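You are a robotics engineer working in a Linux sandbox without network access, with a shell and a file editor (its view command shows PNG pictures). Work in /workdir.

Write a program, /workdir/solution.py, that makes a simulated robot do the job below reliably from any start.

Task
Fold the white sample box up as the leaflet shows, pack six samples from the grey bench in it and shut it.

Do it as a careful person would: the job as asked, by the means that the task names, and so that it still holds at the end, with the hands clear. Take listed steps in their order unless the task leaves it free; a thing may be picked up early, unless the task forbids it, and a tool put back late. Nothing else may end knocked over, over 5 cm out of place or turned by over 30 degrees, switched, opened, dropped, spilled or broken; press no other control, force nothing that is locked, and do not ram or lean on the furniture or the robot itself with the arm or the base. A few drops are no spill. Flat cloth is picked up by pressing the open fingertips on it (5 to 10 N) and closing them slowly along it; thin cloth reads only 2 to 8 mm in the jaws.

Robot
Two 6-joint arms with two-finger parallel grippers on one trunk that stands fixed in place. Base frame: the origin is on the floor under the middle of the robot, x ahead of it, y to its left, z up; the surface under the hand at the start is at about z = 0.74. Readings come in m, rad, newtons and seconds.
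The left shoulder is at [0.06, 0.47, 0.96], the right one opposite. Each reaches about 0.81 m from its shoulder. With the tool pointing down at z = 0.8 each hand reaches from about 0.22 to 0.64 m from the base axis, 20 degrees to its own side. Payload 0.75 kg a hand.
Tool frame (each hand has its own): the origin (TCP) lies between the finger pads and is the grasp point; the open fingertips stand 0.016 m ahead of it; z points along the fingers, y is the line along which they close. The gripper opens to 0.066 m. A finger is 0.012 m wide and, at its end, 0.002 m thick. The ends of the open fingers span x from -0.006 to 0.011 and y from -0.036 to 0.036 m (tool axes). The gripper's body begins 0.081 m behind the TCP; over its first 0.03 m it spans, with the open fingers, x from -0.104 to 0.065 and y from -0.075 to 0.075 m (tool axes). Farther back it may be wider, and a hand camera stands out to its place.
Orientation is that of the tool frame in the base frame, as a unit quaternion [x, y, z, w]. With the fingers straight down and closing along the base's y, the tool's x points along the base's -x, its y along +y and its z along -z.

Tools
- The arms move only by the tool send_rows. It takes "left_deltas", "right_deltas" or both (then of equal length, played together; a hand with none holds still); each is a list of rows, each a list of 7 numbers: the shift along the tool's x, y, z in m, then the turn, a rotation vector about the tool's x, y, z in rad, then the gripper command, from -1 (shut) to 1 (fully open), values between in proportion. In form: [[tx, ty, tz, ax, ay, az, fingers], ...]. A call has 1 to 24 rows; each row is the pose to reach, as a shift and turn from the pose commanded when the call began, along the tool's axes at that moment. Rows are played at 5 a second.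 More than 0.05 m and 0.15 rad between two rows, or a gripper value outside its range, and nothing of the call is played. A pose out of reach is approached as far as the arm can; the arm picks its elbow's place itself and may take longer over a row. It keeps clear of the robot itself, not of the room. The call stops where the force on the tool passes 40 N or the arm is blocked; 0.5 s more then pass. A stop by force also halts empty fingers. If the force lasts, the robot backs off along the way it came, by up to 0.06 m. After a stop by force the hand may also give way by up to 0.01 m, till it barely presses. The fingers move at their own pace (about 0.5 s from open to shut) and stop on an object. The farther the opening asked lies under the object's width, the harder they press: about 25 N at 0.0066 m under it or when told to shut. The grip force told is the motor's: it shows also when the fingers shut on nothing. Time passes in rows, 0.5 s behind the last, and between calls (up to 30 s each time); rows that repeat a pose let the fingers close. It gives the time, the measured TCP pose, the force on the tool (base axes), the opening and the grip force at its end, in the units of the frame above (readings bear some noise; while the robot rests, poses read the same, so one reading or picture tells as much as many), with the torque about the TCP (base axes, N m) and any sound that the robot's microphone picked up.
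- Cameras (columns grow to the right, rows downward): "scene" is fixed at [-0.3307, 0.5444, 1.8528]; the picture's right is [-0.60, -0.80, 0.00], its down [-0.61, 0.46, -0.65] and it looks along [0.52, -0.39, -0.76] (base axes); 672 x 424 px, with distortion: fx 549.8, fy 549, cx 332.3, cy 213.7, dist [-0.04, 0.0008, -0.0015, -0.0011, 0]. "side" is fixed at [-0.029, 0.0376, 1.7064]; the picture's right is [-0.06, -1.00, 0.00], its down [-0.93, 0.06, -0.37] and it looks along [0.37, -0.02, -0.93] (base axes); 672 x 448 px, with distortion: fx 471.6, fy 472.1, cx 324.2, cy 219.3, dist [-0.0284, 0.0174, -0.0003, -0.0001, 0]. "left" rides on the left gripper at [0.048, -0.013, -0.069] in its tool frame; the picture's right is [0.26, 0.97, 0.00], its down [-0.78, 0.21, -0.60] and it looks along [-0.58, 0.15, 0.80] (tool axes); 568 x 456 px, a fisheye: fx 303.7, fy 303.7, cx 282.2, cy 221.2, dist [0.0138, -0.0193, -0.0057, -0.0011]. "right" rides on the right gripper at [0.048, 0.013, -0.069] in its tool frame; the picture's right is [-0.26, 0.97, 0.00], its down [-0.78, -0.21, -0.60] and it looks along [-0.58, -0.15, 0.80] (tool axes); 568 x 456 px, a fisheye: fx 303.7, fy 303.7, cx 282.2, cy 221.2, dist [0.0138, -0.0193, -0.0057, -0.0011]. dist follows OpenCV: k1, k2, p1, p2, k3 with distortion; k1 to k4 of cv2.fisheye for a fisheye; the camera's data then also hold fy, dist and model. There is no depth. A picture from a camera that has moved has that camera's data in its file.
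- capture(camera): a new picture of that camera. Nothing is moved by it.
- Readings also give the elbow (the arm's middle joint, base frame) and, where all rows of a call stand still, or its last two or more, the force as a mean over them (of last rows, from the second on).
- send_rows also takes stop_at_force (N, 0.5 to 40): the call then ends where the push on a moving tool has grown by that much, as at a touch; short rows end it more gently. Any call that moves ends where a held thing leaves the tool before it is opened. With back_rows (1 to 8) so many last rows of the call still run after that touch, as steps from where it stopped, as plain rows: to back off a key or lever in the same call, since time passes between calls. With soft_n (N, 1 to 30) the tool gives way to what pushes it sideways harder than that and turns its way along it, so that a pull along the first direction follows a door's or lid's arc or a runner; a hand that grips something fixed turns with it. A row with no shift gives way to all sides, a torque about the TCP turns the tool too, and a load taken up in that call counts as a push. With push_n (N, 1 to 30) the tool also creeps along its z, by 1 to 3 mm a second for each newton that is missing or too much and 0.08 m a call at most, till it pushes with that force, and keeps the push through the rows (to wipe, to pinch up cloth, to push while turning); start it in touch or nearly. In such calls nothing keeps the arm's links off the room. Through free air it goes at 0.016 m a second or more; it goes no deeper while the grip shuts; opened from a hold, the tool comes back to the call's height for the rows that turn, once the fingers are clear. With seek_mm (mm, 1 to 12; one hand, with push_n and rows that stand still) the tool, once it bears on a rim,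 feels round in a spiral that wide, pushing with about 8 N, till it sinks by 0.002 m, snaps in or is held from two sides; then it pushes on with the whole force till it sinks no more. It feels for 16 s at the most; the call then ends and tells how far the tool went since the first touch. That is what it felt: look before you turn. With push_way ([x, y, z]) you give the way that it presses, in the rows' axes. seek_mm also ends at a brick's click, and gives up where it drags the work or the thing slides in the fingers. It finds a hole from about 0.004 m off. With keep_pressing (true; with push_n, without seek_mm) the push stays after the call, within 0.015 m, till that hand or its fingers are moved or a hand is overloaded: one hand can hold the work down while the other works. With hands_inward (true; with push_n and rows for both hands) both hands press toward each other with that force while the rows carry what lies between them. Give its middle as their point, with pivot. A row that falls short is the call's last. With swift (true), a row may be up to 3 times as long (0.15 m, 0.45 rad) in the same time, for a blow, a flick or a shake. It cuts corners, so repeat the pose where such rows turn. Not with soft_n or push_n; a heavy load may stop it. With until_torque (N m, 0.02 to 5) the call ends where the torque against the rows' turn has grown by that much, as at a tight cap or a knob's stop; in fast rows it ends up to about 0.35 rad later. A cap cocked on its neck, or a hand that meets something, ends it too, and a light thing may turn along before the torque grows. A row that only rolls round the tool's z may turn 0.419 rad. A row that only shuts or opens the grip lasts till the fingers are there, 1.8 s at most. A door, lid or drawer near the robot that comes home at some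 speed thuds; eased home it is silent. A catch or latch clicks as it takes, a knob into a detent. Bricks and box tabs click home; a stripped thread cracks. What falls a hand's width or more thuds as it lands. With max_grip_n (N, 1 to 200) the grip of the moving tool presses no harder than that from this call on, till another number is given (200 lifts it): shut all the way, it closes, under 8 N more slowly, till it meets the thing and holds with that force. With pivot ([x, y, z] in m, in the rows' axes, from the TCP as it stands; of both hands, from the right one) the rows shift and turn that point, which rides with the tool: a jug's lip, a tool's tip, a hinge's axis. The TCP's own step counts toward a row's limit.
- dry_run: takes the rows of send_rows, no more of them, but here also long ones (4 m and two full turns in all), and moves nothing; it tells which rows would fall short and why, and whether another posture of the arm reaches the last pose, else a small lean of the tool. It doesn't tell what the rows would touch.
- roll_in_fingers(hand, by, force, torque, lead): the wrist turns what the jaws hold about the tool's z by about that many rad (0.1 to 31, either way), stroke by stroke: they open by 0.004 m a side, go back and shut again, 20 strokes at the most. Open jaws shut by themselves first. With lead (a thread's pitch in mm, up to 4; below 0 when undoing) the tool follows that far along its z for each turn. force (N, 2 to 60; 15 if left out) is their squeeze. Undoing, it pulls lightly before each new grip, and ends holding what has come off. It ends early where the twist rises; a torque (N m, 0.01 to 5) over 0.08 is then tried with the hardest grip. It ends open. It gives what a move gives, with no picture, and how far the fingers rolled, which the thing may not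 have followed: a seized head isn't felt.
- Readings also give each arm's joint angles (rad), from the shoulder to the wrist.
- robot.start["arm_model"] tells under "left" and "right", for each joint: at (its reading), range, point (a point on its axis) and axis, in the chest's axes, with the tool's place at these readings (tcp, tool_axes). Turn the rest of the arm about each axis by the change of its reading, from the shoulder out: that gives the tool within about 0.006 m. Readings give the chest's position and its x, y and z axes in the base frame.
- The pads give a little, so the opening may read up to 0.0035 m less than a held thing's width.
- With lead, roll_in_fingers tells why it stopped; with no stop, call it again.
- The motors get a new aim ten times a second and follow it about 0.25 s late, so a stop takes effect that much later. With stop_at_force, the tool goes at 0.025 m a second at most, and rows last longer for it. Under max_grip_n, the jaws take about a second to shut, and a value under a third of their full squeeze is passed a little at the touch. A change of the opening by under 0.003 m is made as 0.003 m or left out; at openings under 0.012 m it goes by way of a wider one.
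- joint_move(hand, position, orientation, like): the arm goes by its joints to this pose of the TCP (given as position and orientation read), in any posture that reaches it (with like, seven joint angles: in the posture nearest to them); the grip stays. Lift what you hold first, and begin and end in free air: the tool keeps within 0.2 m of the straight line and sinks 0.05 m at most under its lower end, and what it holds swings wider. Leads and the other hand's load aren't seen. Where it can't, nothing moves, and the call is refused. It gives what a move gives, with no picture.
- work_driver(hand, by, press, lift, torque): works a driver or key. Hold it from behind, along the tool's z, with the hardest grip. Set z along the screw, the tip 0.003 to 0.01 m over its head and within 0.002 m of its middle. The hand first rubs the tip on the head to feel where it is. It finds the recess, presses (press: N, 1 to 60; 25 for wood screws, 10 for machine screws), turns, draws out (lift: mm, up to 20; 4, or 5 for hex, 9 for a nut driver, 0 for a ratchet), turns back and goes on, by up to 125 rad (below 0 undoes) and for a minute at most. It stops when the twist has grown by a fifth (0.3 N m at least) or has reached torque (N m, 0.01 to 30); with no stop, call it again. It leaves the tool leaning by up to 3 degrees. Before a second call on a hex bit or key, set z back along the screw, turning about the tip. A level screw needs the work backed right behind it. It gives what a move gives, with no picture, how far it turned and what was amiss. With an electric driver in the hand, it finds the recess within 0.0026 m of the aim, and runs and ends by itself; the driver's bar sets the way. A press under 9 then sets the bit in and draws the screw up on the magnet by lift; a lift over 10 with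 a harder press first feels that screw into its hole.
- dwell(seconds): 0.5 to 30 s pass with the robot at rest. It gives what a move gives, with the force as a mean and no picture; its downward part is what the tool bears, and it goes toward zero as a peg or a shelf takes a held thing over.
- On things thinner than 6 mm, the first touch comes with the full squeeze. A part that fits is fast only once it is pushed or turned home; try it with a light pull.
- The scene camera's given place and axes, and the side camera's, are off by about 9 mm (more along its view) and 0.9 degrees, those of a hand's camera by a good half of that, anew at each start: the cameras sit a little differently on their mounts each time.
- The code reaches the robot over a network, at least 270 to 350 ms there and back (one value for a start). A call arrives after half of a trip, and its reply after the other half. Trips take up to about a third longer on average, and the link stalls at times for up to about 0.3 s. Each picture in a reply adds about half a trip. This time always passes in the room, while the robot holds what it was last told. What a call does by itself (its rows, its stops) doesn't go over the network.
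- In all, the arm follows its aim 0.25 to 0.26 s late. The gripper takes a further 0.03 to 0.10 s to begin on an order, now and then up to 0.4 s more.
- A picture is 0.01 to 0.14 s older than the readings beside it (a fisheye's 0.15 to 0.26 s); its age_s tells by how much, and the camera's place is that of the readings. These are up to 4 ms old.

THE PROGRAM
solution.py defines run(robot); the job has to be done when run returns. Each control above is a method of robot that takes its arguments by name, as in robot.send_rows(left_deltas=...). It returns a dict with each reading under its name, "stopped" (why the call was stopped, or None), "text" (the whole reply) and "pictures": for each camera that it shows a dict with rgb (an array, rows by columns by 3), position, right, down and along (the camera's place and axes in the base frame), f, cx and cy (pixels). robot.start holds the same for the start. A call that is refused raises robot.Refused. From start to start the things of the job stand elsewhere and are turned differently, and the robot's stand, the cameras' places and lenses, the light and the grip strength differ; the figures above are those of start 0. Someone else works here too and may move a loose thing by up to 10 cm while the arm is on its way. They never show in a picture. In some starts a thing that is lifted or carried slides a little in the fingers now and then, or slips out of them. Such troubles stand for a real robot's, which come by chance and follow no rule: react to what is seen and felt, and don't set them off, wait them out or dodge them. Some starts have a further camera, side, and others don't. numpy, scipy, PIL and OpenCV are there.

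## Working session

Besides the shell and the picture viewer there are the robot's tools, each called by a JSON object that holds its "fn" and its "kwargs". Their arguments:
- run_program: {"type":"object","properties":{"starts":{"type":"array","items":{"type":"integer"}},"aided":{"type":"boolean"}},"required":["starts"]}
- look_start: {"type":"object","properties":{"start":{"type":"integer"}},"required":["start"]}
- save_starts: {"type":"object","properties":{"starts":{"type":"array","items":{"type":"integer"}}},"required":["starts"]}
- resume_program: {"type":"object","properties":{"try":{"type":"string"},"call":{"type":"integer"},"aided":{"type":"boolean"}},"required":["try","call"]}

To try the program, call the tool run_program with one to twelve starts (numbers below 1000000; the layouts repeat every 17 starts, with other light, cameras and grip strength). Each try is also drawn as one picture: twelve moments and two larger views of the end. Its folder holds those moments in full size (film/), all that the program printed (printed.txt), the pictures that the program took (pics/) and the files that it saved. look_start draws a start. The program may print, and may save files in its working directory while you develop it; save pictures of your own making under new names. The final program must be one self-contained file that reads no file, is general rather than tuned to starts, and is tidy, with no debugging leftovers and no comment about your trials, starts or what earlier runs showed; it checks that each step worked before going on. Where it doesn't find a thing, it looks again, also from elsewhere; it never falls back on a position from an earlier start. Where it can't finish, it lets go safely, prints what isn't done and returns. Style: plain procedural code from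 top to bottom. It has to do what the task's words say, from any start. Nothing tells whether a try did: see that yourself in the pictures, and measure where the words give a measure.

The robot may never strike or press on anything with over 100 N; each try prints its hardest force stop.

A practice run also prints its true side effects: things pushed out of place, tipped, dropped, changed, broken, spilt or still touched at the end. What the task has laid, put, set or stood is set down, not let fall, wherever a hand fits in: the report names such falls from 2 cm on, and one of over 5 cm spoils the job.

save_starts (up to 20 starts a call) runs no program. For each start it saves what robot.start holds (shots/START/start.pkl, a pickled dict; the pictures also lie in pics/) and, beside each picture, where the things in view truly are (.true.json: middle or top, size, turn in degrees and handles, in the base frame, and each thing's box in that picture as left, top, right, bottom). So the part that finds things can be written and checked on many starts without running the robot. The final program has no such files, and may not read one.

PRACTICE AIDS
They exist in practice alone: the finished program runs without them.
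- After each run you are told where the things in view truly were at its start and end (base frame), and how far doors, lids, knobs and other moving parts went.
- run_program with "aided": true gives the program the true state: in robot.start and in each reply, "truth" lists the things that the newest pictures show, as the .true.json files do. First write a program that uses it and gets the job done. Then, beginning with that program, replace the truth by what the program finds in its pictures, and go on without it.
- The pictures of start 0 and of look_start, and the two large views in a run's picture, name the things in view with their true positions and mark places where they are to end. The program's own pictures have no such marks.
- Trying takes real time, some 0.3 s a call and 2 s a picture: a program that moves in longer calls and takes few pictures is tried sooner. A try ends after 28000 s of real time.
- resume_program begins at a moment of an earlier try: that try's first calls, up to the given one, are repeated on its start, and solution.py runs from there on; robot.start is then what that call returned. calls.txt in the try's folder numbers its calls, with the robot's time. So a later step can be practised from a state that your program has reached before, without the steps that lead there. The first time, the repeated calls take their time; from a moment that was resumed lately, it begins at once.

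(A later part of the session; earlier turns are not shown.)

```bash
cd /workdir; cat src/a_geom.py src/c_move.py
```

```text
"""Fold the sample box as its leaflet shows, pack the six samples in it and shut it."""
import cv2
import numpy as np
from scipy import ndimage
from scipy.spatial.transform import Rotation

HANDS = ("left", "right")
BENCH = 0.74
CARD = 0.003
MM = 0.001
X, Y, Z = np.eye(3)
S = {}


class Stuck(Exception):
    """A step that could not be finished."""


# ---------------------------------------------------------------- frames

def turn(axis, degrees):
    return Rotation.from_rotvec(np.radians(degrees) * np.asarray(axis, float)).as_matrix()


def frame(R=np.eye(3), p=(0, 0, 0)):
    T = np.eye(4)
    T[:3, :3], T[:3, 3] = R, p
    return T


def inv(T):
    return frame(T[:3, :3].T, -T[:3, :3].T @ T[:3, 3])


def put(T, points):
    return np.asarray(points, float) @ T[:3, :3].T + T[:3, 3]


def unit(v):
    return np.asarray(v, float) / (np.linalg.norm(v, axis=-1, keepdims=True) + 1e-12)


def spin(v):
    return cv2.Rodrigues(np.array(v, float))[0]


def rotvec(R):
    return Rotation.from_matrix(R).as_rotvec()


def small(e):
    """The frame of a rotation vector and a shift."""
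    return frame(spin(e[:3]), e[3:])


def about(point, axis, degrees):
    R = turn(axis, degrees)
    return frame(R, point - R @ point)


def shifted(T, by):
    return frame(T[:3, :3], T[:3, 3] + by)


def blend(A, B, t):
    return frame(A[:3, :3] @ spin(t * rotvec(A[:3, :3].T @ B[:3, :3])), A[:3, 3] * (1 - t) + B[:3, 3] * t)


def twists(T):
    """The six motions of a frame about and along its own axes, as columns (turn, speed at the origin)."""
    axes = T[:3, :3].T
    return np.r_[np.c_[axes, np.cross(T[:3, 3], axes)], np.c_[0 * axes, axes]].T


# ---------------------------------------------------------------- arms

SIGN = {"left": np.array([-1, 1, 1, -1, 1, -1.0]), "right": np.ones(6)}
SHOULDER = {"left": np.array([0.06, 0.47, 0.96]), "right": np.array([0.06, -0.47, 0.96])}
LOW = np.array([-3.05, -1.81, 0.2, -3.05, -1.83, -3.05])
HIGH = np.array([3.05, 1.22, 3.1, 3.05, 2.19, 3.05])
FLANGE = frame([[0, 0, 1], [0, 1, 0], [-1, 0, 0]], [0.1998, 0, 0])
AXES = (Z, Y, Y, X, Y, X)
LINKS = (np.eye(4), frame(turn(Y, -90), [0.06, 0, 0.3]), frame(p=[0.3, 0, 0]), np.eye(4), np.eye(4), FLANGE)
TIP = np.array([0.0035, 0, 0.016])
JAW = 0.066


def chain(hand, q, errors=np.zeros(42)):
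    """The frames before each joint and that of the tool; each carries six small errors."""
    T, frames = frame(p=SHOULDER[hand]), []
    for j, angle in enumerate(q * SIGN[hand]):
        T = T @ small(errors[6 * j:6 * j + 6])
        frames.append(T)
        T = T @ frame(spin(AXES[j] * angle)) @ LINKS[j]
    return frames + [T @ small(errors[36:42])]


def joints_for(hand, T, like=None):
    """Joint angles for a tool pose (the nearest stretch if out of reach); the wrist is turned as in `like`."""
    R = T[:3, :3] @ FLANGE[:3, :3].T
    w = T[:3, 3] - R[:, 0] * FLANGE[0, 3] - SHOULDER[hand]
    upper, crook = np.hypot(0.06, 0.3), np.arctan2(0.06, 0.3)
    d = np.clip(np.linalg.norm(w), 0.02, upper + 0.29999)
    waist = np.arctan2(w[1], w[0])
    lift = np.arctan2(np.hypot(w[0], w[1]), w[2]) - np.arccos((upper ** 2 + d * d - 0.09) / (2 * upper * d)) - crook
    elbow = np.pi - np.arccos((upper ** 2 + 0.09 - d * d) / (0.6 * upper)) + crook
    M = (spin(Z * waist) @ spin(Y * (lift + elbow - np.pi / 2))).T @ R
    roll, pitch, twist = np.arctan2(M[1, 0], -M[2, 0]), np.arccos(np.clip(M[0, 0], -1, 1)), np.arctan2(M[0, 1], M[0, 2])
    q = np.array([waist, lift, elbow, roll, pitch, twist]) * SIGN[hand]
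    flipped = q - np.pi * np.sign(q) * [0, 0, 0, 1, 0, 1] - 2 * q * [0, 0, 0, 0, 1, 0]
    return q if like is None or abs(q - like).sum() <= abs(flipped - like).sum() else flipped


def slack(q):
    """How far the joints are from their nearest limit, in rad."""
    return min((q - LOW).min(), (HIGH - q).min())


# ---------------------------------------------------------------- the box (mm, as it lies flat)

def mirrored(points):
    return [(-x, y) for x, y in points[::-1]]


def symmetric(points):
    return points + mirrored(points)


SIDE = [(96.5, -78.5), (141.4, -78.5), (141.4, 78.5), (96.5, 78.5)]
FRONT_EAR = [(99.5, -135.6), (130.1, -135.6), (139.5, -117.1), (139.5, -78.5), (99.5, -78.5)]
BACK_EAR = [(99.5, 78.5), (139.4, 78.5), (139.4, 111), (129.3, 130.8), (99.5, 130.8)]
WING = [(92.5, 133.9), (100.3, 136.7), (109.4, 143.6), (118.4, 155.4), (128.7, 174.6), (128.7, 258.4), (92.5, 272.5)]
# name: parent, a point of the crease, its axis, the outline
PANELS = {
    "base": (None, (0, 0), Z, symmetric([(96.5, -81.5), (96.5, 81.5)])),
    "left side": ("base", (-96.5, 0), Y, mirrored(SIDE)),
    "right side": ("base", (96.5, 0), -Y, SIDE),
    "left front ear": ("left side", (0, -78.5), -X, mirrored(FRONT_EAR)),
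    "right front ear": ("right side", (0, -78.5), -X, FRONT_EAR),
    "left back ear": ("left side", (0, 78.5), X, mirrored(BACK_EAR)),
    "right back ear": ("right side", (0, 78.5), X, BACK_EAR),
    "front wall": ("base", (0, -81.5), -X, symmetric([(97.5, -126.5), (97.5, -81.5)])),
    "wall top": ("front wall", (0, -126.5), -X, symmetric([(94, -133.5), (94, -126.5)])),
    "inner wall": ("wall top", (0, -133.5), -X, symmetric([(90.8, -175.5), (93.6, -133.5)])),
    "back wall": ("base", (0, 81.5), X, symmetric([(96.5, 81.5), (96.5, 126.5)])),
    "lid": ("back wall", (0, 126.5), X, symmetric([(92.5, 126.5), (92.5, 279.5)])),
    "left lid wing": ("lid", (-92.5, 0), Y, mirrored(WING)),
    "right lid wing": ("lid", (92.5, 0), -Y, WING),
    "lid flap": ("lid", (0, 279.5), X, symmetric([(87, 279.5), (75.4, 315.6)])),
}
NAMES = list(PANELS)
FOLDS = NAMES[1:]


def crease(name):
    """A point of the crease and its axis, in the flat blank."""
    _, (x, y), axis, _ = PANELS[name]
    return np.array([x * MM, y * MM, CARD / 2]), axis


def panel_frames(base, angles):
    """Where each panel has carried the flat blank's frame; angles in degrees by name."""
    frames = {"base": base}
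    for name in FOLDS:
        frames[name] = frames[PANELS[name][0]] @ about(*crease(name), angles[name])
    return frames


def hangs_on(name, fold):
    return name is not None and (name == fold or hangs_on(PANELS[name][0], fold))


def rim_points():
    """Points along every panel's outline: panel, place, outward normal, and whether they lie on a crease."""
    rows = []
    for index, name in enumerate(NAMES):
        corners = np.array(PANELS[name][3]) * MM
        creases = [crease(n) for n in FOLDS if name in (n, PANELS[n][0])]
        for a, b in zip(corners, np.roll(corners, -1, 0)):
            length = np.linalg.norm(b - a)
            way = (b - a) / length
            for s in np.linspace(0.0025, length - 0.0025, int(length / 0.005)) if length > 0.008 else []:
                p = np.r_[a + way * s, CARD / 2]
                joined = any(np.linalg.norm(np.cross(p - c, axis)) < 1e-4 for c, axis in creases)
                if name == "inner wall" and p[1] < -0.175:
                    if min(abs(abs(p[0]) - 0.0345), abs(abs(p[0]) - 0.0705)) < 0.003:
                        continue
                    p[1] -= CARD * (0.0345 < abs(p[0]) < 0.0705)
                rows.append([index, *p, way[1], -way[0], 0, joined])
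    rows = np.array(rows)
    return rows[:, 0].astype(int), rows[:, 1:4], rows[:, 4:7], rows[:, 7] > 0


RIM_PANEL, RIM_PLACE, RIM_NORMAL, RIM_CREASE = rim_points()
CARRIES = np.array([[hangs_on(name, fold) for fold in FOLDS] for name in NAMES])


def first_hit(frames, eye, ways, skip=None):
    """For rays from the eye: the distance to the first panel met (inf if none) and its index."""
    best, which = np.full(len(ways), np.inf), np.full(len(ways), -1)
    for index, name in enumerate(NAMES):
        T = frames[name]
        o, d = put(inv(T), eye), ways @ T[:3, :3]
        t = (CARD / 2 - o[2]) / (d[:, 2] + 1e-12)
        at = o[:2] + t[:, None] * d[:, :2]
        corners = np.array(PANELS[name][3]) * MM
        edges = np.roll(corners, -1, 0) - corners
        inside = ((at[:, None, 1] - corners[:, 1]) * edges[:, 0] >= (at[:, None, 0] - corners[:, 0]) * edges[:, 1]).all(1)
        nearer = inside & (t > 0) & (t < best) & (skip != index)
        best[nearer], which[nearer] = t[nearer], index
    return best, which


# ---------------------------------------------------------------- moving

def joint_lags(hand, q):
    """How far each joint sags under the arm's weight, and how far its friction holds it back, in rad."""
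    frames = chain(hand, q)
    points = np.array([frames[1][:3, 3], frames[2][:3, 3], frames[4][:3, 3], put(frames[6], [-0.015, 0, -0.1])])
    weights = np.array([4.0, 6.1, 6.9, 6.1])
    load = np.zeros(6)
    for j, first in ((1, 0), (2, 1), (3, 3), (4, 3)):
        load[j] = np.cross(weights[first:] @ (points[first:] - frames[j][:3, 3]), -Z) @ frames[j][:3, :3] @ AXES[j] * SIGN[hand][j]
    return load * [0, 0.0026, 0.0025, 0.012, 0.012, 0], [0.0035, 0.003, 0.004, 0.002, 0.002, 0.005] + abs(load) * [0, 0.0013, 0.0013, 0, 0, 0]


def note(reply):
    S["reply"] = reply
    for hand in HANDS:
        q = np.delete(reply[hand + "_joint angles"], 2)
        S["q"][hand] = joints_for(hand, frame(chain(hand, q)[-1][:3, :3], reply[hand + "_position"] + S["tcp_fix"][hand] @ chain(hand, q)[-1][:3, :3].T), q)
    return reply


def begin(robot):
    start = robot.start
    S.update(robot=robot, q={}, aim={}, goal={}, drag={}, mount={}, tcp_fix={}, opening={})
    begin_estimate()
    for hand in HANDS:
        model = start["arm_model"][hand]
        q = np.delete(model["at"], 2)
        T = chain(hand, q)[-1]
        S["mount"][hand] = inv(T) @ given_pose(start["pictures"][hand])
        S["tcp_fix"][hand] = (T[:3, 3] - model["tcp"] - start["chest position"]) @ T[:3, :3]
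        S["q"][hand], S["goal"][hand], S["drag"][hand], S["opening"][hand] = q, q, np.zeros(6), JAW
    S["reply"] = start


def solve(hand, T, like):
    """The joint readings at which the tool truly is at T."""
    q = joints_for(hand, T, like)
    for _ in range(3):
        q = joints_for(hand, T @ inv(true_tool(hand, q)) @ chain(hand, q)[-1], q)
    return q


def where(hand):
    return true_tool(hand, S["q"][hand])


def meant(hand):
    return true_tool(hand, S["goal"][hand])


def told(hand, q):
    """The pose to command for joint angles q."""
    return chain(hand, q)[-1] @ frame(p=-S["tcp_fix"][hand])


def swing(hand, T):
    """Go to T by the joints, through free air."""
    q = solve(hand, T, S["goal"][hand])
    aim = told(hand, q)
    note(S["robot"].joint_move(hand=hand, position=aim[:3, 3].tolist(), like=np.insert(q, 2, 0).tolist(),
                               orientation=Rotation.from_matrix(aim[:3, :3]).as_quat().tolist()))
    S["aim"][hand], S["goal"][hand], S["drag"][hand] = aim, q, np.zeros(6)


def between(A, B, step=0.025, degrees=6):
    count = int(max(np.linalg.norm(B[:3, 3] - A[:3, 3]) / step, np.degrees(np.linalg.norm(rotvec(A[:3, :3].T @ B[:3, :3]))) / degrees)) + 1
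    return [blend(A, B, (k + 1) / count) for k in range(count)]


def play(paths, **options):
    """Play true tool poses, a row each: {hand: [pose or (pose, opening), ...]}. The joints' friction is led."""
    count = max(len(path) for path in paths.values())
    for first in range(0, count, 24):
        rows = {}
        for hand, path in paths.items():
            origin, rows[hand + "_deltas"] = inv(S["aim"][hand]), []
            for k in range(first, min(count, first + 24)):
                item = path[min(k, len(path) - 1)]
                T, S["opening"][hand] = item if isinstance(item, tuple) else (item, S["opening"][hand])
                q = solve(hand, T, S["goal"][hand])
                S["drag"][hand] = np.clip(S["drag"][hand] + (q - S["goal"][hand]) / 0.002, -1, 1)
                sag, friction = joint_lags(hand, q)
                S["goal"][hand], S["aim"][hand] = q, told(hand, q - sag + 0.9 * friction * S["drag"][hand])
                delta = origin @ S["aim"][hand]
                grip = np.clip(2 * S["opening"][hand] / JAW - 1, -1, 1)
                rows[hand + "_deltas"].append(np.r_[delta[:3, 3], rotvec(delta[:3, :3]), grip].tolist())
        reply = note(S["robot"].send_rows(**rows, **options))
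        if reply["stopped"]:
            print("stopped:", reply["stopped"])
            return reply
    return reply


def move(hand, T, opening=None, step=0.025, **options):
    opening = S["opening"][hand] if opening is None else opening
    return play({hand: [(pose, opening) for pose in between(meant(hand), T, step)]}, **options)


def settle(hand, T, within=0.0008, tries=3):
    """Bring the fingertips to T against the joints' friction."""
    for _ in range(tries):
        if np.linalg.norm(put(where(hand), TIP) - put(T, TIP)) < within:
            break
        q = solve(hand, T, S["goal"][hand])
        miss = q - S["q"][hand]
        sag, friction = joint_lags(hand, q)
        lead = joints_for(hand, S["aim"][hand] @ frame(p=S["tcp_fix"][hand]), q) - S["q"][hand] + sag
        way = np.sign(miss) * (abs(miss) > 0.0008)
        lead = np.where(way == 0, lead, way * np.maximum(lead * way, 0.8 * friction))
        aim = told(hand, q - sag + lead)
        delta = inv(S["aim"][hand]) @ aim
        row = np.r_[delta[:3, 3], rotvec(delta[:3, :3]), np.clip(2 * S["opening"][hand] / JAW - 1, -1, 1)].tolist()
        S["aim"][hand], S["goal"][hand], S["drag"][hand] = aim, q, np.clip(lead / friction, -1, 1)
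        note(S["robot"].send_rows(**{hand + "_deltas": [row, row]}))


def picture(name):
    return prepare(name, S["robot"].capture(camera=name)["pictures"][name])


def pose_at(point, along, closing):
    """The tool pose with the middle of its fingertips at a point, its fingers and its jaws in these directions."""
    z = unit(along)
    y = unit(np.asarray(closing, float) - z * np.dot(closing, z))
    R = np.array([np.cross(y, z), y, z]).T
    return frame(R, point - R @ TIP)


def view_pose(hand, target, distance, along, closing):
    """The tool pose whose camera has the target a little above the middle of its picture."""
    R = pose_at(target, along, closing)[:3, :3]
    return frame(R, target - R @ (S["mount"][hand][:3, 3] + distance * unit(S["mount"][hand][:3, :3] @ [0, -0.25, 1])))
```

```bash
cd /workdir; cat src/b_see.py src/x_dev.py exp.py; cat mont.py dev.py
```

```text
# ---------------------------------------------------------------- cameras

def given_pose(pic):
    axes = np.array([pic["right"], pic["down"], pic["along"]]).T
    return frame(Rotation.from_matrix(axes).as_matrix(), pic["position"])


def project(pic, eye, points):
    """Pixels of base-frame points; NaN outside the lens's field."""
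    c, k = put(inv(eye), points), pic["dist"]
    r = np.hypot(c[..., 0], c[..., 1]) + 1e-12
    angle = np.arctan2(r, c[..., 2])
    if pic["model"] == "fisheye":
        scale = np.where(angle < 1.03, angle * np.polyval([k[3], k[2], k[1], k[0], 1], angle ** 2) / r, np.nan)
        x, y = c[..., 0] * scale, c[..., 1] * scale
    else:
        depth = np.where(angle < 0.95, c[..., 2], np.nan)
        a, b = c[..., 0] / depth, c[..., 1] / depth
        r2 = a * a + b * b
        scale = np.polyval([k[4], k[1], k[0], 1], r2)
        x = a * scale + 2 * k[2] * a * b + k[3] * (r2 + 2 * a * a)
        y = b * scale + k[2] * (r2 + 2 * b * b) + 2 * k[3] * a * b
    return np.stack([pic["f"] * x + pic["cx"], pic["fy"] * y + pic["cy"]], -1)


def pixel_slopes(pic, eye, points):
    """Pixels of points, and their change per metre along each base axis."""
    pixels = project(pic, eye, points)
    return pixels, np.stack([project(pic, eye, points + 1e-5 * a) - pixels for a in np.eye(3)], -1) / 1e-5


def sample(image, pixels):
    return ndimage.map_coordinates(image, np.nan_to_num(pixels[..., ::-1], nan=-9).T, order=1, cval=np.nan).T


# ---------------------------------------------------------------- one estimate of arms, cameras and box

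SLOT = {"left": slice(0, 48), "right": slice(48, 96), "scene": slice(96, 102), "side": slice(102, 108),
        "jitter": slice(108, 114), "box": slice(114, 120), "folds": slice(120, 134)}
FINGER_EDGES = np.array([[[8.7, 0.1, 16], [13.6, 10.5, -8.2]], [[-1.7, 0, 16], [6.6, 0.1, 16]],
                         [[-19.9, 5.3, -37.2], [-1.7, 0, 16]]]) * MM


def begin_estimate():
    arm = np.tile(np.r_[np.full(3, 0.006), np.full(3, 0.0012)], (8, 1))
    arm[:6, :3] += 0.04 * np.array(AXES)
    arm[0] += [0.008, 0.008, 0, 0.003, 0.003, 0.003]
    arm[7] = [0.008] * 3 + [0.0035] * 3
    fixed = [0.015] * 3 + [0.01] * 3
    spread = np.r_[arm.ravel(), arm.ravel(), fixed, fixed, np.zeros(6), 1e-4, 1e-4, 0.05, 0.02, 0.02, 1e-4, np.full(14, 0.002)]
    S["x"], S["P"] = np.zeros(len(spread)), np.diag(spread ** 2)


def loosen(index, spread):
    """Let some entries of the estimate have changed by about this much."""
    index = np.atleast_1d(np.arange(len(S["x"]))[index])
    S["P"][index, index] += np.square(spread)


def fold_slot(name):
    return SLOT["folds"].start + FOLDS.index(name)


def box_pose(x=None):
    e = (S["x"] if x is None else x)[SLOT["box"]]
    return frame(spin(Z * e[2]) @ spin([e[0], e[1], 0]), e[3:] + BENCH * Z)


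def fold_angles(x=None):
    return dict(zip(FOLDS, np.degrees((S["x"] if x is None else x)[SLOT["folds"]])))


def true_tool(hand, q):
    return chain(hand, q, S["x"][SLOT[hand]])[-1]


def eye_of(pic, x):
    """The camera's true pose, and how each entry of the estimate moves it."""
    name, motion = pic["camera"], np.zeros((6, len(x)))
    e = x[SLOT[name]]
    if name in HANDS:
        frames = chain(name, pic["joints"], e)
        frames.append(frames[-1] @ S["mount"][name] @ small(e[42:]))
    else:
        frames = [given_pose(pic) @ small(e)]
    motion[:, SLOT[name]] = np.hstack([twists(T) for T in frames])
    motion[:, SLOT["jitter"]] = twists(frames[-1])
    return frames[-1] @ small(x[SLOT["jitter"]]), motion


def prepare(name, pic):
    pic = dict(pic, camera=name, grey=cv2.GaussianBlur(pic["rgb"].min(2).astype(np.float32), (0, 0), 0.7))
    pic["white"] = np.percentile(pic["grey"], 98)
    if name in HANDS:
        pic["joints"] = joints_for(name, given_pose(pic) @ inv(S["mount"][name]), S["q"][name])
        pic["width"] = S["reply"][name + "_width"]
    return pic


def find_steps(pic, pixels, normals, reach, fits):
    """Along each normal, the offset of the strongest fall in brightness that `fits` (inner, outer level)."""
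    offsets = np.arange(-np.max(reach) - 3, np.max(reach) + 3.01, 0.5)
    grey = sample(pic["grey"], pixels[:, None] + offsets[None, :, None] * normals[:, None]) / pic["white"]
    offsets = offsets[6:-6]
    fall = np.nan_to_num(grey[:, 4:-8] - grey[:, 8:-4])
    peaks = np.where(fits(grey[:, :-12], grey[:, 12:]) & (fall >= np.roll(fall, 1, 1)) & (fall > np.roll(fall, -1, 1)), fall, 0)
    peaks[:, [0, -1]] = 0
    peaks *= np.clip(1.0 - 0.6 * (offsets / np.reshape(reach, (-1, 1))) ** 2, 0, 1) * (abs(offsets) <= np.reshape(reach, (-1, 1)))
    k, i = peaks.argmax(1).clip(1, len(offsets) - 2), np.arange(len(pixels))
    a, b, c = fall[i, k - 1], fall[i, k], fall[i, k + 1]
    return offsets[k] + np.clip(0.25 * (a - c) / (a - 2 * b + c - 1e-9), -0.5, 0.5), peaks[i, k] > 0.04


def box_edges(pic, x):
    """The box's outline against the bench as the estimate x has it: pixels, normals, and their slopes by x."""
    eye, eye_motion = eye_of(pic, x)
    frames = panel_frames(box_pose(x), fold_angles(x))
    T = np.array([frames[name] for name in NAMES])[RIM_PANEL]
    points = np.einsum("nij,nj->ni", T[:, :3, :3], RIM_PLACE) + T[:, :3, 3]
    outward, face = np.einsum("nij,nj->ni", T[:, :3, :3], RIM_NORMAL), T[:, :3, 2]
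    sight = points - eye[:3, 3]
    across = unit(np.cross(sight, np.cross(outward, face)))
    across *= np.sign((across * outward).sum(1))[:, None]
    points = points + face * CARD / 2 * np.sign((across * face).sum(1))[:, None]
    distance = np.linalg.norm(sight, axis=1)
    beside = unit(points + across * np.maximum(3.5 * distance / pic["f"], 0.002)[:, None] - eye[:3, 3])
    keep = np.isinf(first_hit(frames, eye[:3, 3], beside)[0]) & np.isinf(first_hit(frames, eye[:3, 3], unit(points + across * 0.0008 - eye[:3, 3]))[0])
    pixels, slopes = pixel_slopes(pic, eye, points)
    height, width = pic["grey"].shape
    keep &= (pixels > 4).all(1) & (pixels < [width - 5, height - 5]).all(1)
    points, pixels, slopes, panel = points[keep], pixels[keep], slopes[keep], RIM_PANEL[keep]
    along = np.einsum("nij,nj->ni", slopes, np.cross(outward, face)[keep])
    normals = unit(along[:, ::-1] * [1, -1])
    normals *= np.sign(np.einsum("ni,nij,nj->n", normals, slopes, across[keep]))[:, None]
    pull = np.einsum("ni,nij->nj", normals, slopes)
    wrench = np.c_[np.cross(points, pull), pull]
    J = -wrench @ eye_motion
    J[:, SLOT["box"]] = wrench @ np.c_[twists(frames["base"])[:, :3], twists(np.eye(4))[:, 3:]]
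    for j, name in enumerate(FOLDS):
        point, axis = crease(name)
        axis = frames[name][:3, :3] @ axis
        J[:, fold_slot(name)] = wrench @ np.r_[axis, np.cross(put(frames[name], point), axis)] * CARRIES[panel, j]
    return pixels, normals, J, panel


def card_step(inner, outer):
    return (inner > 0.45) & (outer < 0.8 * inner) & (outer > 0.13)


def finger_edges(pic, x):
    """The outline of a hand's own fingertips in its camera."""
    name = pic["camera"]
    eye = S["mount"][name] @ small(x[SLOT[name]][42:])
    points, ways = [], []
    for side in (-1, 1):
        for (a, b), count in zip(FINGER_EDGES if pic["width"] > 0.01 else FINGER_EDGES[:1], (12, 5, 12)):
            for t in np.linspace(0.15, 0.9, count):
                points.append((a + (b - a) * t + Y * pic["width"] / 2) * [1, side, 1])
                ways.append((b - a) * [1, side, 1] * side)
    points = np.array(points)
    pixels, slopes = pixel_slopes(pic, eye, points)
    normals = unit(np.einsum("nij,nj->ni", slopes, ways)[:, ::-1] * [-1, 1])
    pull = np.einsum("ni,nij->nj", normals, slopes)
    J = np.zeros((len(points), len(x)))
    J[:, SLOT[name].stop - 6:SLOT[name].stop] = -np.c_[np.cross(points, pull), pull] @ twists(eye)
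    return pixels, normals, J, np.zeros(len(points), int)


def finger_step(inner, outer):
    return (outer < 0.4) & (inner > 1.6 * outer)


def fit(pic, edges, fits, reaches, guess=None, noise=0.8):
    """Match model edges with the picture, from coarse to fine. Gives the new estimate and what matched."""
    prior, P = S["x"].copy(), S["P"].copy()
    jitter = SLOT["jitter"]
    prior[jitter], P[jitter], P[:, jitter] = 0, 0, 0
    P[jitter, jitter] = np.diag(np.square([0.0015] * 3 + [0.0004] * 3))
    x = prior.copy() if guess is None else guess.copy()
    for reach in reaches:
        pixels, normals, J, panel = edges(pic, x)
        if len(pixels) < 8:
            return dict(x=prior, P=P, panel=panel, good=np.zeros(len(panel), bool), pixels=pixels)
        miss, found = find_steps(pic, pixels, normals, reach, fits)
        new = x
        for _ in range(4):
            weight = found / (1 + ((miss - J @ (new - x)) / (reach / (2 if new is x else 5))) ** 2) / max(noise, reach / 5) ** 2
            gain = np.linalg.solve(np.eye(len(x)) + P @ (J.T * weight) @ J, P)
            new = prior + gain @ (J.T @ (weight * (miss + J @ (x - prior))))
        good = found & (abs(miss - J @ (new - x)) < 1.2)
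        x = new
    return dict(x=x, P=(gain + gain.T) / 2, panel=panel, good=good, pixels=pixels)


def accept(result):
    S["x"], S["P"] = result["x"], result["P"]


def best_guess(pic, tries=1500):
    """Among estimates drawn from the uncertainty, the one whose outline best parts white from dark."""
    pixels, normals, J, _ = box_edges(pic, S["x"])
    if len(pixels) < 8:
        return S["x"]
    white = cv2.GaussianBlur(np.clip((pic["grey"] / pic["white"] - 0.45) / 0.25, 0, 1), (0, 0), 2)
    values, vectors = np.linalg.eigh(S["P"])
    draws = vectors * np.sqrt(values.clip(0)) @ np.random.default_rng(0).normal(size=(len(values), tries))
    best = np.zeros(len(values))
    for scale in (1, 0.5, 0.25, 0.1):
        steps = best[:, None] + draws * scale * np.linspace(0, 1.2, tries)
        at = pixels[::2, None] + normals[::2, None] * (J[::2] @ steps)[..., None]
        edge = normals[::2, None] * 4
        best = steps[:, np.nansum(sample(white, at - edge) - sample(white, at + edge), 0).argmax()]
    return S["x"] + best


import pickle
np.set_printoptions(precision=1, suppress=True, linewidth=200)
LOG = []
TR = {}


def truth(reply=None):
    for t in (reply or S["reply"]).get("truth", []):
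        if t["name"].startswith("white sample box"):
            TR[t["name"][17:] or "base"] = dict(t, clock=S["reply"]["clock"])
    return TR


def true_angles():
    return {n: t["now"] for n, t in truth().items() if "now" in t}


def tell(label, hand=None, names=()):
    t = truth()
    b = t["base"]
    s = f"{S['reply']['clock']:.0f}s {label}: box {b['centre']} {b['yaw']} t{b['tilt']} | " + " ".join(
        "".join(w[0] for w in n.split()) + ("" if v["clock"] == S["reply"]["clock"] else "?") + f"={v['now']:.0f}" for n, v in t.items() if "now" in v and (abs(v["now"]) > 0.6 or n in names))
    for h in ([hand] if isinstance(hand, str) else hand or []):
        B = inv(box_pose())
        s += f" | {h[0]} tip {put(B @ where(h), TIP) * 1000} lag {(put(B @ where(h), TIP) - put(B @ meant(h), TIP)) * 1000} w {S['reply'][h + '_width'] * 1000:.1f} g {S['reply'][h + '_grasp_force']} F {np.array(S['reply'][h + '_force']) @ B[:3, :3].T}"
    print(s)


_note = note
def note(reply):
    _note(reply)
    for line in reply["text"].split("\n"):
        if not line.startswith(("left_", "right_", "chest", "clock", "left joints", "right joints")):
            print("   ##", line[:200])
    LOG.append(dict(r={k: v for k, v in reply.items() if k != "pictures"}, q=dict(S["q"]), aim=dict(S["aim"]), goal=dict(S["goal"])))
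    return reply


_picture = picture
def picture(name):
    reply = S["robot"].capture(camera=name)
    truth(reply)
    pic = prepare(name, reply["pictures"][name])
    LOG.append(dict(pic={k: v for k, v in pic.items() if k != "grey"}, x=S["x"].copy(), P=S["P"].copy(), truth=reply.get("truth"), mount=S["mount"], clock=S["reply"]["clock"]))
    return pic


def dump():
    pickle.dump(LOG, open("log.pkl", "wb"))


def learn(pic):
    if pic["camera"] in HANDS:
        accept(fit(pic, finger_edges, finger_step, (20, 12, 6, 3, 3), noise=1))
    r = fit(pic, box_edges, card_step, (12, 8, 5, 3, 3), best_guess(pic))
    if r["good"].sum() > 50:
        accept(r)
    return r


def dev_start(robot, hands=HANDS):
    begin(robot)
    b = truth()["base"]
    S["x"][SLOT["box"]] = [0, 0, np.radians(b["yaw"]), *b["centre"][:2], 0]
    S["P"][116:119, 116:119] = np.diag([0.004, 0.0003, 0.0003]) ** 2
    for h in HANDS:
        learn(prepare(h, robot.start["pictures"][h]))
    c = box_pose()[:3, 3]
    for h in HANDS:
        swing(h, where(h))
    move("right", pose_at([0.3, -0.25, 0.98], -Z, Y))
    for h in hands:
        if h == "left":
            views = [(c + [-0.03, 0, 0], 0.2, -Z + 0.3 * X * 0, Y), (c + [0, 0.03, 0], 0.2, -Z - 0.3 * Y, X), (c + [-0.02, 0.02, 0], 0.19, -Z + 0.4 * X, X + Y), (c, 0.2, -Z - 0.2 * Y, Y - X)]
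        else:
            move("left", pose_at([0.35, 0.4, 0.98], -Z, Y))
            f = put(box_pose(), [0, -0.1, 0])
            views = [(f, 0.24, -Z + 0.6 * Y + 0.3 * X, Y - X), (f, 0.25, -Z + 0.7 * Y + 0.2 * X, Y), (f, 0.26, -Z + 0.4 * Y + 0.3 * X, 0.3 * Y - X)]
        for v in views:
            T = view_pose(h, *v)
            if slack(solve(h, T, S["goal"][h])) < 0.05:
                print("view out of reach")
                continue
            move(h, T)
            r = learn(picture(h))
            print(h, "view", r["good"].sum(), len(r["good"]))
    if "right" in hands:
        move("right", pose_at([0.3, -0.25, 0.98], -Z, Y))
    else:
        move("left", pose_at([0.35, 0.5, 0.98], -Z, Y))
    for n in ("scene", "side"):
        learn(picture(n))


def run(robot):
    try:
        experiment(robot)
    finally:
        dump()

def two_tips(a, b, xdir):
    y = unit(b - a)
    return pose_at((a + b) / 2, np.cross(xdir, y), y), np.linalg.norm(b - a)

def experiment(robot):
    dev_start(robot, ["left"])
    B = box_pose(); h = "left"
    P = lambda x, y, z: put(B, np.array([x, y, z]) * MM)
    ax = B[:3, :3]
    # touch test on the base
    T = pose_at(P(0, 0, 20), -Z, ax[:, 0])
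    move(h, shifted(T, Z * 0.05), 0); move(h, T); tell("above", h); settle(h, T); tell("settled", h)
    for z in (10, 5, 2, -2):
        move(h, pose_at(P(0, 0, z), -Z, ax[:, 0]), step=0.004); tell(f"z{z}", h)
    move(h, pose_at(P(0, 0, 40), -Z, ax[:, 0])); move(h, meant(h), JAW)
    # pinch lift of the left side
    def grip(theta, press, gap=0, inner=-80):
        e = np.array([-96.5 - 45 * np.cos(np.radians(theta)), 0, 1.5 + 45 * np.sin(np.radians(theta))])
        n = np.array([np.sin(np.radians(theta)), 0, np.cos(np.radians(theta))])
        a = np.array([inner, 0, 3.0]); b = e - n * 1.5; b = b + unit(b - a) * gap
        T, w = two_tips(P(*b), P(*a), ax[:, 1])
        return shifted(T, -Z * press * MM), w
    T, w = grip(0, 0, 4.5)
    move(h, shifted(T, Z * 0.03)); move(h, shifted(T, Z * 0.006)); settle(h, shifted(T, Z * 0.006)); tell("ready", h)
    picture("left"); picture("side"); picture("scene")
    move(h, shifted(T, -Z * 0.005), step=0.004); tell("down", h)
    T, w = grip(0, 5, 0)
    play({h: [(T, w - 0.002)] * 3}); tell("squeeze", h)
    for th in (5, 10, 20, 30, 40, 50, 60):
        T, w = grip(th, 5)
        play({h: [(p, w - 0.002) for p in between(meant(h), T, 0.002, 1.5)]}); tell(f"lift {th} w{w*1000:.0f}", h)
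        if th in (10, 30, 60): picture("left"); picture("side")
    play({h: [(T, JAW)] * 3}); tell("open", h)
    move(h, shifted(T, Z * 0.08 - ax[:, 0] * 0.02)); picture("side"); picture("scene"); tell("away", h)
    for k in range(3):
        note(robot.dwell(seconds=3)); tell("wait")
import sys,cv2,numpy as np,glob,os
def montage(files,cols=3,scale=1.0,out='tmp/a.png',gamma=1.0,labels=None):
    ims=[]
    for i,f in enumerate(files):
        im=cv2.imread(f) if isinstance(f,str) else f
        if gamma!=1: im=(255*(im/255.)**gamma).astype(np.uint8)
        im=cv2.resize(im,None,fx=scale,fy=scale,interpolation=cv2.INTER_AREA if scale<1 else cv2.INTER_CUBIC)
        lab=labels[i] if labels else (os.path.basename(f)[:-4] if isinstance(f,str) else '')
        cv2.putText(im,lab,(3,14),0,0.5,(0,255,255),1)
        ims.append(im)
    H=max(i.shape[0] for i in ims);W=max(i.shape[1] for i in ims)
    ims=[cv2.copyMakeBorder(i,0,H-i.shape[0],0,W-i.shape[1],cv2.BORDER_CONSTANT) for i in ims]
    while len(ims)%cols: ims.append(ims[0]*0)
    cv2.imwrite(out,np.vstack([np.hstack(ims[r:r+cols]) for r in range(0,len(ims),cols)]))
if __name__=='__main__':
    run=glob.glob(f'runs/{int(sys.argv[1]):03d}_*')[0]
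    cols=int(sys.argv[2]);scale=float(sys.argv[3]);gamma=float(sys.argv[4])
    files=[]
    for p in sys.argv[5:]:
        files+=sorted(glob.glob(f'{run}/pics/{p}*.png')) or sorted(glob.glob(f'{run}/{p}*.png'))
    montage(files,cols,scale,gamma=gamma)
import json,glob,pickle,os
import numpy as np,cv2
from scipy.spatial.transform import Rotation as Rot
np.set_printoptions(precision=4,suppress=True,linewidth=180)
def rundir(n,start=None):
    return sorted(glob.glob(f'/workdir/runs/{n:03d}_start{"*" if start is None else start}'))[0]
def loadpic(path):
    p=json.load(open(path[:-4]+'.json'))
    for k in ('position','right','down','along','dist'): p[k]=np.array(p[k],float)
    p['rgb']=cv2.imread(path)[:,:,::-1].copy()
    return p
def pose_of(p):
    T=np.eye(4);R=np.array([p['right'],p['down'],p['along']]).T
    T[:3,:3]=Rot.from_matrix(R).as_matrix();T[:3,3]=p['position'];return T
def proj(p,X,T=None):
    T=pose_of(p) if T is None else T
    c=(np.asarray(X)-T[:3,3])@T[:3,:3]
    d=p['dist']
    if p['model']=='fisheye':
        r=np.hypot(c[...,0],c[...,1])+1e-12;th=np.arctan2(r,c[...,2]);t2=th*th
        s=th*(1+t2*(d[0]+t2*(d[1]+t2*(d[2]+t2*d[3]))))/r
        s=np.where(th>1.35,1e3,s)
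        x,y=c[...,0]*s,c[...,1]*s
    else:
        a,b=c[...,0]/c[...,2],c[...,1]/c[...,2];r2=a*a+b*b;k=1+r2*(d[0]+r2*(d[1]+r2*d[4]))
        x=a*k+2*d[2]*a*b+d[3]*(r2+2*a*a);y=b*k+d[2]*(r2+2*b*b)+2*d[3]*a*b
    return np.stack([p['f']*x+p['cx'],p['fy']*y+p['cy']],-1)
def rays(p,uv):
    uv=np.asarray(uv,float).reshape(-1,1,2)
    K=np.array([[p['f'],0,p['cx']],[0,p['fy'],p['cy']],[0,0,1]])
    if p['model']=='fisheye': n=cv2.fisheye.undistortPoints(uv,K,p['dist'])
    else: n=cv2.undistortPoints(uv,K,p['dist'])
    v=np.c_[n.reshape(-1,2),np.ones(len(uv))]
    return v/np.linalg.norm(v,axis=1,keepdims=True)
def boxT(c,yaw):
    T=np.eye(4);T[:3,:3]=Rot.from_euler('z',yaw,degrees=True).as_matrix();T[:3,3]=c;return T
def rect(p,B,T=None,z=0.003,xr=(-.16,.16),yr=(-.2,.34),res=0.0005):
    xs=np.arange(xr[0],xr[1],res);ys=np.arange(yr[0],yr[1],res)
    Y,X=np.meshgrid(ys,xs)
    P=np.stack([X,Y,0*X+z],-1)@B[:3,:3].T+B[:3,3]
    uv=proj(p,P,T).astype(np.float32)
    return cv2.remap(p['rgb'][:,:,::-1].copy(),uv[...,0],uv[...,1],cv2.INTER_CUBIC)
```

View /workdir/start0/pics/000_scene.png

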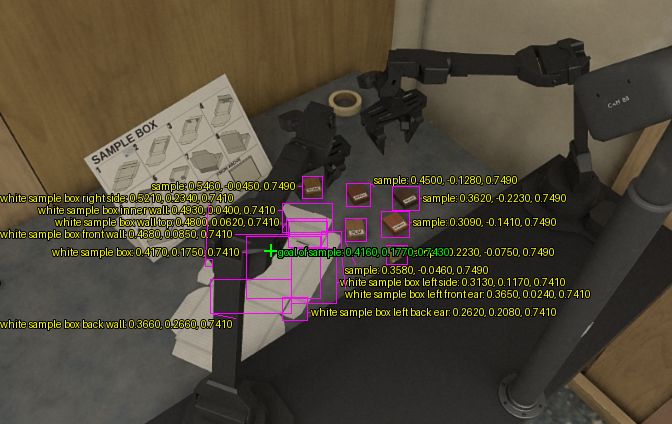

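```bash
cd /workdir; ls runs runs/006*/ runs/006*/pics; cat runs/006*/printed.txt | cut -c1-220; cat shots/4/pics/*side*.true.json | head -c 5000
```

```text
runs:
002_start0
003_start1
004_start1
004_start7
005_start1
006_start4

runs/006_start4/:
calls.txt
film
film.png
log.pkl
pics
printed.txt
solution.py

runs/006_start4/pics:
000_left.json
000_left.png
000_right.json
000_right.png
000_scene.json
000_scene.png
000_side.json
000_side.png
006_left.json
006_left.png
008_left.json
008_left.png
011_left.json
011_left.png
014_left.json
014_left.png
016_scene.json
016_scene.png
017_side.json
017_side.png
038_left.json
038_left.png
039_side.json
039_side.png
041_scene.json
041_scene.png
047_left.json
047_left.png
048_side.json
048_side.png
052_left.json
052_left.png
053_side.json
053_side.png
058_left.json
058_left.png
059_side.json
059_side.png
063_side.json
063_side.png
064_scene.json
064_scene.png
left view 182 253
left view 133 186
left view 130 182
left view 163 236
32s above: box [0.448, 0.206, 0.741] -3.0 t0 |  | l tip [ 0.5 -0.7 20.9] lag [ 0.5 -0.7  0.9] w 0.0 g 24.5 F [ 1.9 -0.6  2.5]
36s settled: box [0.448, 0.206, 0.741] -3.0 t0 |  | l tip [-1.  -1.6 20.2] lag [-1.  -1.6  0.2] w 0.0 g 25.1 F [-0.9 -0.4 -3.8]
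37s z10: box [0.448, 0.206, 0.741] -3.0 t0 |  | l tip [ 1.5 -2.9 11.1] lag [ 1.5 -2.9  1.1] w 0.0 g 24.7 F [-1.4 -0.6  3. ]
39s z5: box [0.448, 0.206, 0.741] -3.0 t0 |  | l tip [ 2.5 -2.8  6.4] lag [ 2.5 -2.8  1.4] w 0.0 g 24.6 F [ 2.  -0.8  2.1]
40s z2: box [0.448, 0.206, 0.741] -3.0 t0 |  | l tip [ 2.4 -2.6  3.8] lag [ 2.4 -2.6  1.8] w 0.0 g 24.7 F [ 1.3 -0.7  2.3]
41s z-2: box [0.448, 0.206, 0.741] -3.0 t0 |  | l tip [ 2.6 -2.7  2.5] lag [ 2.6 -2.7  4.5] w 0.0 g 24.5 F [-1.4  0.2  8.3]
51s ready: box [0.448, 0.206, 0.742] -3.0 t0 |  | l tip [-113.1   -0.1    7.3] lag [-0.1 -0.1 -0.1] w 65.7 g 0.0 F [-2.2 -0.7 -4.3]
54s down: box [0.448, 0.206, 0.742] -3.0 t0 |  | l tip [-110.8   -1.7    1.3] lag [ 2.2 -1.7  4.9] w 65.8 g 0.4 F [-5.6  4.2 12.7]
56s squeeze: box [0.448, 0.206, 0.742] -3.0 t0 |  | l tip [-113.5   -1.7    0.8] lag [-2.7 -1.7  4.3] w 60.7 g 2.2 F [-9.   6.  15.3]
58s lift 5 w61: box [0.45, 0.205, 0.741] -3.0 t0 |  | l tip [-111.4   -2.4    2.6] lag [-0.7 -2.4  4.1] w 59.4 g 0.1 F [-10.    4.4  11.3]
59s lift 10 w61: box [0.45, 0.205, 0.741] -3.0 t0 |  | l tip [-111.1   -2.4    4.6] lag [-0.6 -2.4  4.2] w 59.2 g 0.0 F [-10.2   6.   13.1]
62s lift 20 w61: box [0.45, 0.205, 0.741] -3.0 t0 |  | l tip [-110.4   -2.7    8.5] lag [-0.8 -2.7  4.3] w 59.2 g 0.1 F [-8.1  4.8 12.3]
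65s lift 30 w60: box [0.45, 0.205, 0.741] -3.0 t0 |  | l tip [-109.    -2.5   12.1] lag [-0.9 -2.5  4.3] w 57.9 g 0.0 F [-7.7  4.2 11. ]
68s lift 40 w58: box [0.45, 0.205, 0.741] -3.0 t0 |  | l tip [-107.5   -3.    15.9] lag [-1.6 -3.   4.8] w 57.9 g 0.1 F [-9.2  3.9 10.2]
70s lift 50 w57: box [0.45, 0.205, 0.741] -3.0 t0 |  | l tip [-104.3   -3.3   18.6] lag [-1.  -3.3  4.6] w 54.1 g 0.1 F [-9.2  3.7  9.5]
72s lift 60 w55: box [0.45, 0.205, 0.741] -3.0 t0 |  | l tip [-101.9   -3.5   21.8] lag [-1.8 -3.5  5.4] w 53.9 g 0.0 F [-10.9   4.4  10.8]
75s open: box [0.451, 0.204, 0.741] -3.0 t0 |  | l tip [-102.9   -3.8   25. ] lag [-2.7 -3.8  8.6] w 63.4 g 0.0 F [-3.   0.7 15.7]
77s away: box [0.452, 0.204, 0.742] -3.0 t0 |  | l tip [-119.3    1.4   96.6] lag [0.9 1.5 0.2] w 65.7 g 0.1 F [ 9.  -5.  -3.4]
82s wait: box [0.452, 0.204, 0.742] -3.0 t0 | 
86s wait: box [0.452, 0.204, 0.742] -3.0 t0 | 
90s wait: box [0.452, 0.204, 0.742] -3.0 t0 | 
{"time_s": 0.0, "things": [{"name": "white sample box", "centre": [0.448, 0.206, 0.741], "size": [0.193, 0.163, 0.003], "yaw": -3.0, "tilt": 0, "foot_top_z": [0.74, 0.743], "box": [200, 196, 323, 316]}, {"name": "sample", "centre": [0.506, -0.023, 0.749], "size": [0.046, 0.056, 0.018], "yaw": -72.0, "tilt": 0, "foot_top_z": [0.74, 0.758], "box": [321, 151, 357, 186]}, {"name": "white sample box inside", "top": [0.449, 0.207, 0.743], "size": [0.166, 0.126], "yaw": -3.0}, {"name": "sample", "centre": [0.322, -0.017, 0.749], "size": [0.046, 0.056, 0.018], "yaw": -82.0, "tilt": 0, "foot_top_z": [0.74, 0.758], "box": [373, 226, 411, 264]}, {"name": "sample", "centre": [0.257, -0.117, 0.749], "size": [0.046, 0.056, 0.018], "yaw": -99.0, "tilt": 0, "foot_top_z": [0.74, 0.758], "box": [435, 227, 470, 261]}, {"name": "sample", "centre": [0.407, -0.031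, 0.749], "size": [0.046, 0.056, 0.018], "yaw": -61.0, "tilt": 0, "foot_top_z": [0.74, 0.758], "box": [354, 189, 390, 224]}, {"name": "sample", "centre": [0.53, -0.123, 0.749], "size": [0.046, 0.056, 0.018], "yaw": -112.0, "tilt": 0, "foot_top_z": [0.74, 0.758], "box": [358, 117, 387, 149]}, {"name": "sample", "centre": [0.352, -0.126, 0.749], "size": [0.046, 0.056, 0.018], "yaw": -100.0, "tilt": 0, "foot_top_z": [0.74, 0.758], "box": [410, 183, 444, 219]}, {"name": "white sample box left side", "centre": [0.329, 0.213, 0.741], "moves": "turns", "axis": [0.06, 1.0, 0.0], "pivot": [0.352, 0.211, 0.741], "now": 0.0, "shut_open": [90.0, 0.0], "box": [302, 280, 333, 319]}, {"name": "white sample box left front ear", "centre": [0.323, 0.106, 0.741], "handles": [[0.331, 0.083, 0.741]], "moves": "turns", "axis": [-1.0, 0.06, 0.0], "pivot": [0.324, 0.135, 0.741], "now": -0.0, "shut_open": [90.0, 0.0], "box": [322, 265, 355, 298]}, {"name": "white sample box front wall", "centre": [0.442, 0.101, 0.741], "moves": "turns", "axis": [-1.0, 0.06, 0.0], "pivot": [0.444, 0.124, 0.741], "now": -0.0, "shut_open": [90.0, 0.0], "box": [271, 184, 343, 278]}, {"name": "white sample box wall top", "centre": [0.441, 0.076, 0.741], "moves": "turns", "axis": [-1.0, 0.06, 0.0], "pivot": [0.441, 0.079, 0.741], "now": -0.0, "shut_open": [90.0, 0.0], "box": [291, 184, 344, 265]}, {"name": "white sample box left back ear", "centre": [0.336, 0.316, 0.741], "handles": [[0.346, 0.335, 0.741]], "moves": "turns", "axis": [1.0, -0.06, 0.0], "pivot": [0.334, 0.291, 0.741], "now": 0.0, "shut_open": [90.0, 0.0]}, {"name": "white sample box back wall", "centre": [0.455, 0.31, 0.741], "moves": "turns", "axis": [1.0, -0.06, 0.0], "pivot": [0.453, 0.287, 0.741], "now": -0.0, "shut_open": [90.0, 0.0], "box": [180,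 239, 245, 337]}, {"name": "white sample box inner wall", "centre": [0.439, 0.05, 0.741], "handles": [[0.438, 0.036, 0.741]], "moves": "turns", "axis": [-1.0, 0.06, 0.0], "pivot": [0.44, 0.072, 0.741], "now": 0.0, "shut_open": [90.0, 0.0], "box": [295, 175, 362, 263]}, {"name": "white sample box right side", "centre": [0.567, 0.198, 0.741], "moves": "turns", "axis": [-0.06, -1.0, 0.0], "pivot": [0.545, 0.2, 0.741], "now": 0.0, "shut_open": [90.0, 0.0], "box": [190, 178, 269, 238]}]}
```

```bash
cd /workdir; python3 mont.py 6 3 0.9 0.7 038 047 052 039 048 053; cat runs/006*/calls.txt | tail -40 | cut -c1-200
```

```text
16 32.0 s send_rows
17 33.3 s send_rows
18 34.6 s send_rows
19 35.9 s send_rows
20 37.4 s send_rows
21 38.7 s send_rows
22 39.8 s send_rows
23 41.2 s send_rows
24 42.6 s send_rows
25 44.1 s send_rows
26 46.0 s send_rows
27 47.1 s send_rows
28 48.5 s send_rows
29 50.0 s send_rows
30 51.2 s send_rows
31 51.7 s capture
32 52.2 s capture
33 52.8 s capture
34 54.5 s send_rows
35 56.0 s send_rows
36 57.5 s send_rows
37 59.0 s send_rows
38 59.5 s capture
39 60.0 s capture
40 62.1 s send_rows
41 64.6 s send_rows
42 65.0 s capture
43 65.5 s capture
44 67.8 s send_rows
45 70.0 s send_rows
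46 72.1 s send_rows
47 72.5 s capture
48 73.1 s capture
49 75.0 s send_rows
50 76.8 s send_rows
51 77.1 s capture
52 77.7 s capture
53 81.8 s dwell
54 85.6 s dwell
55 89.5 s dwell
```

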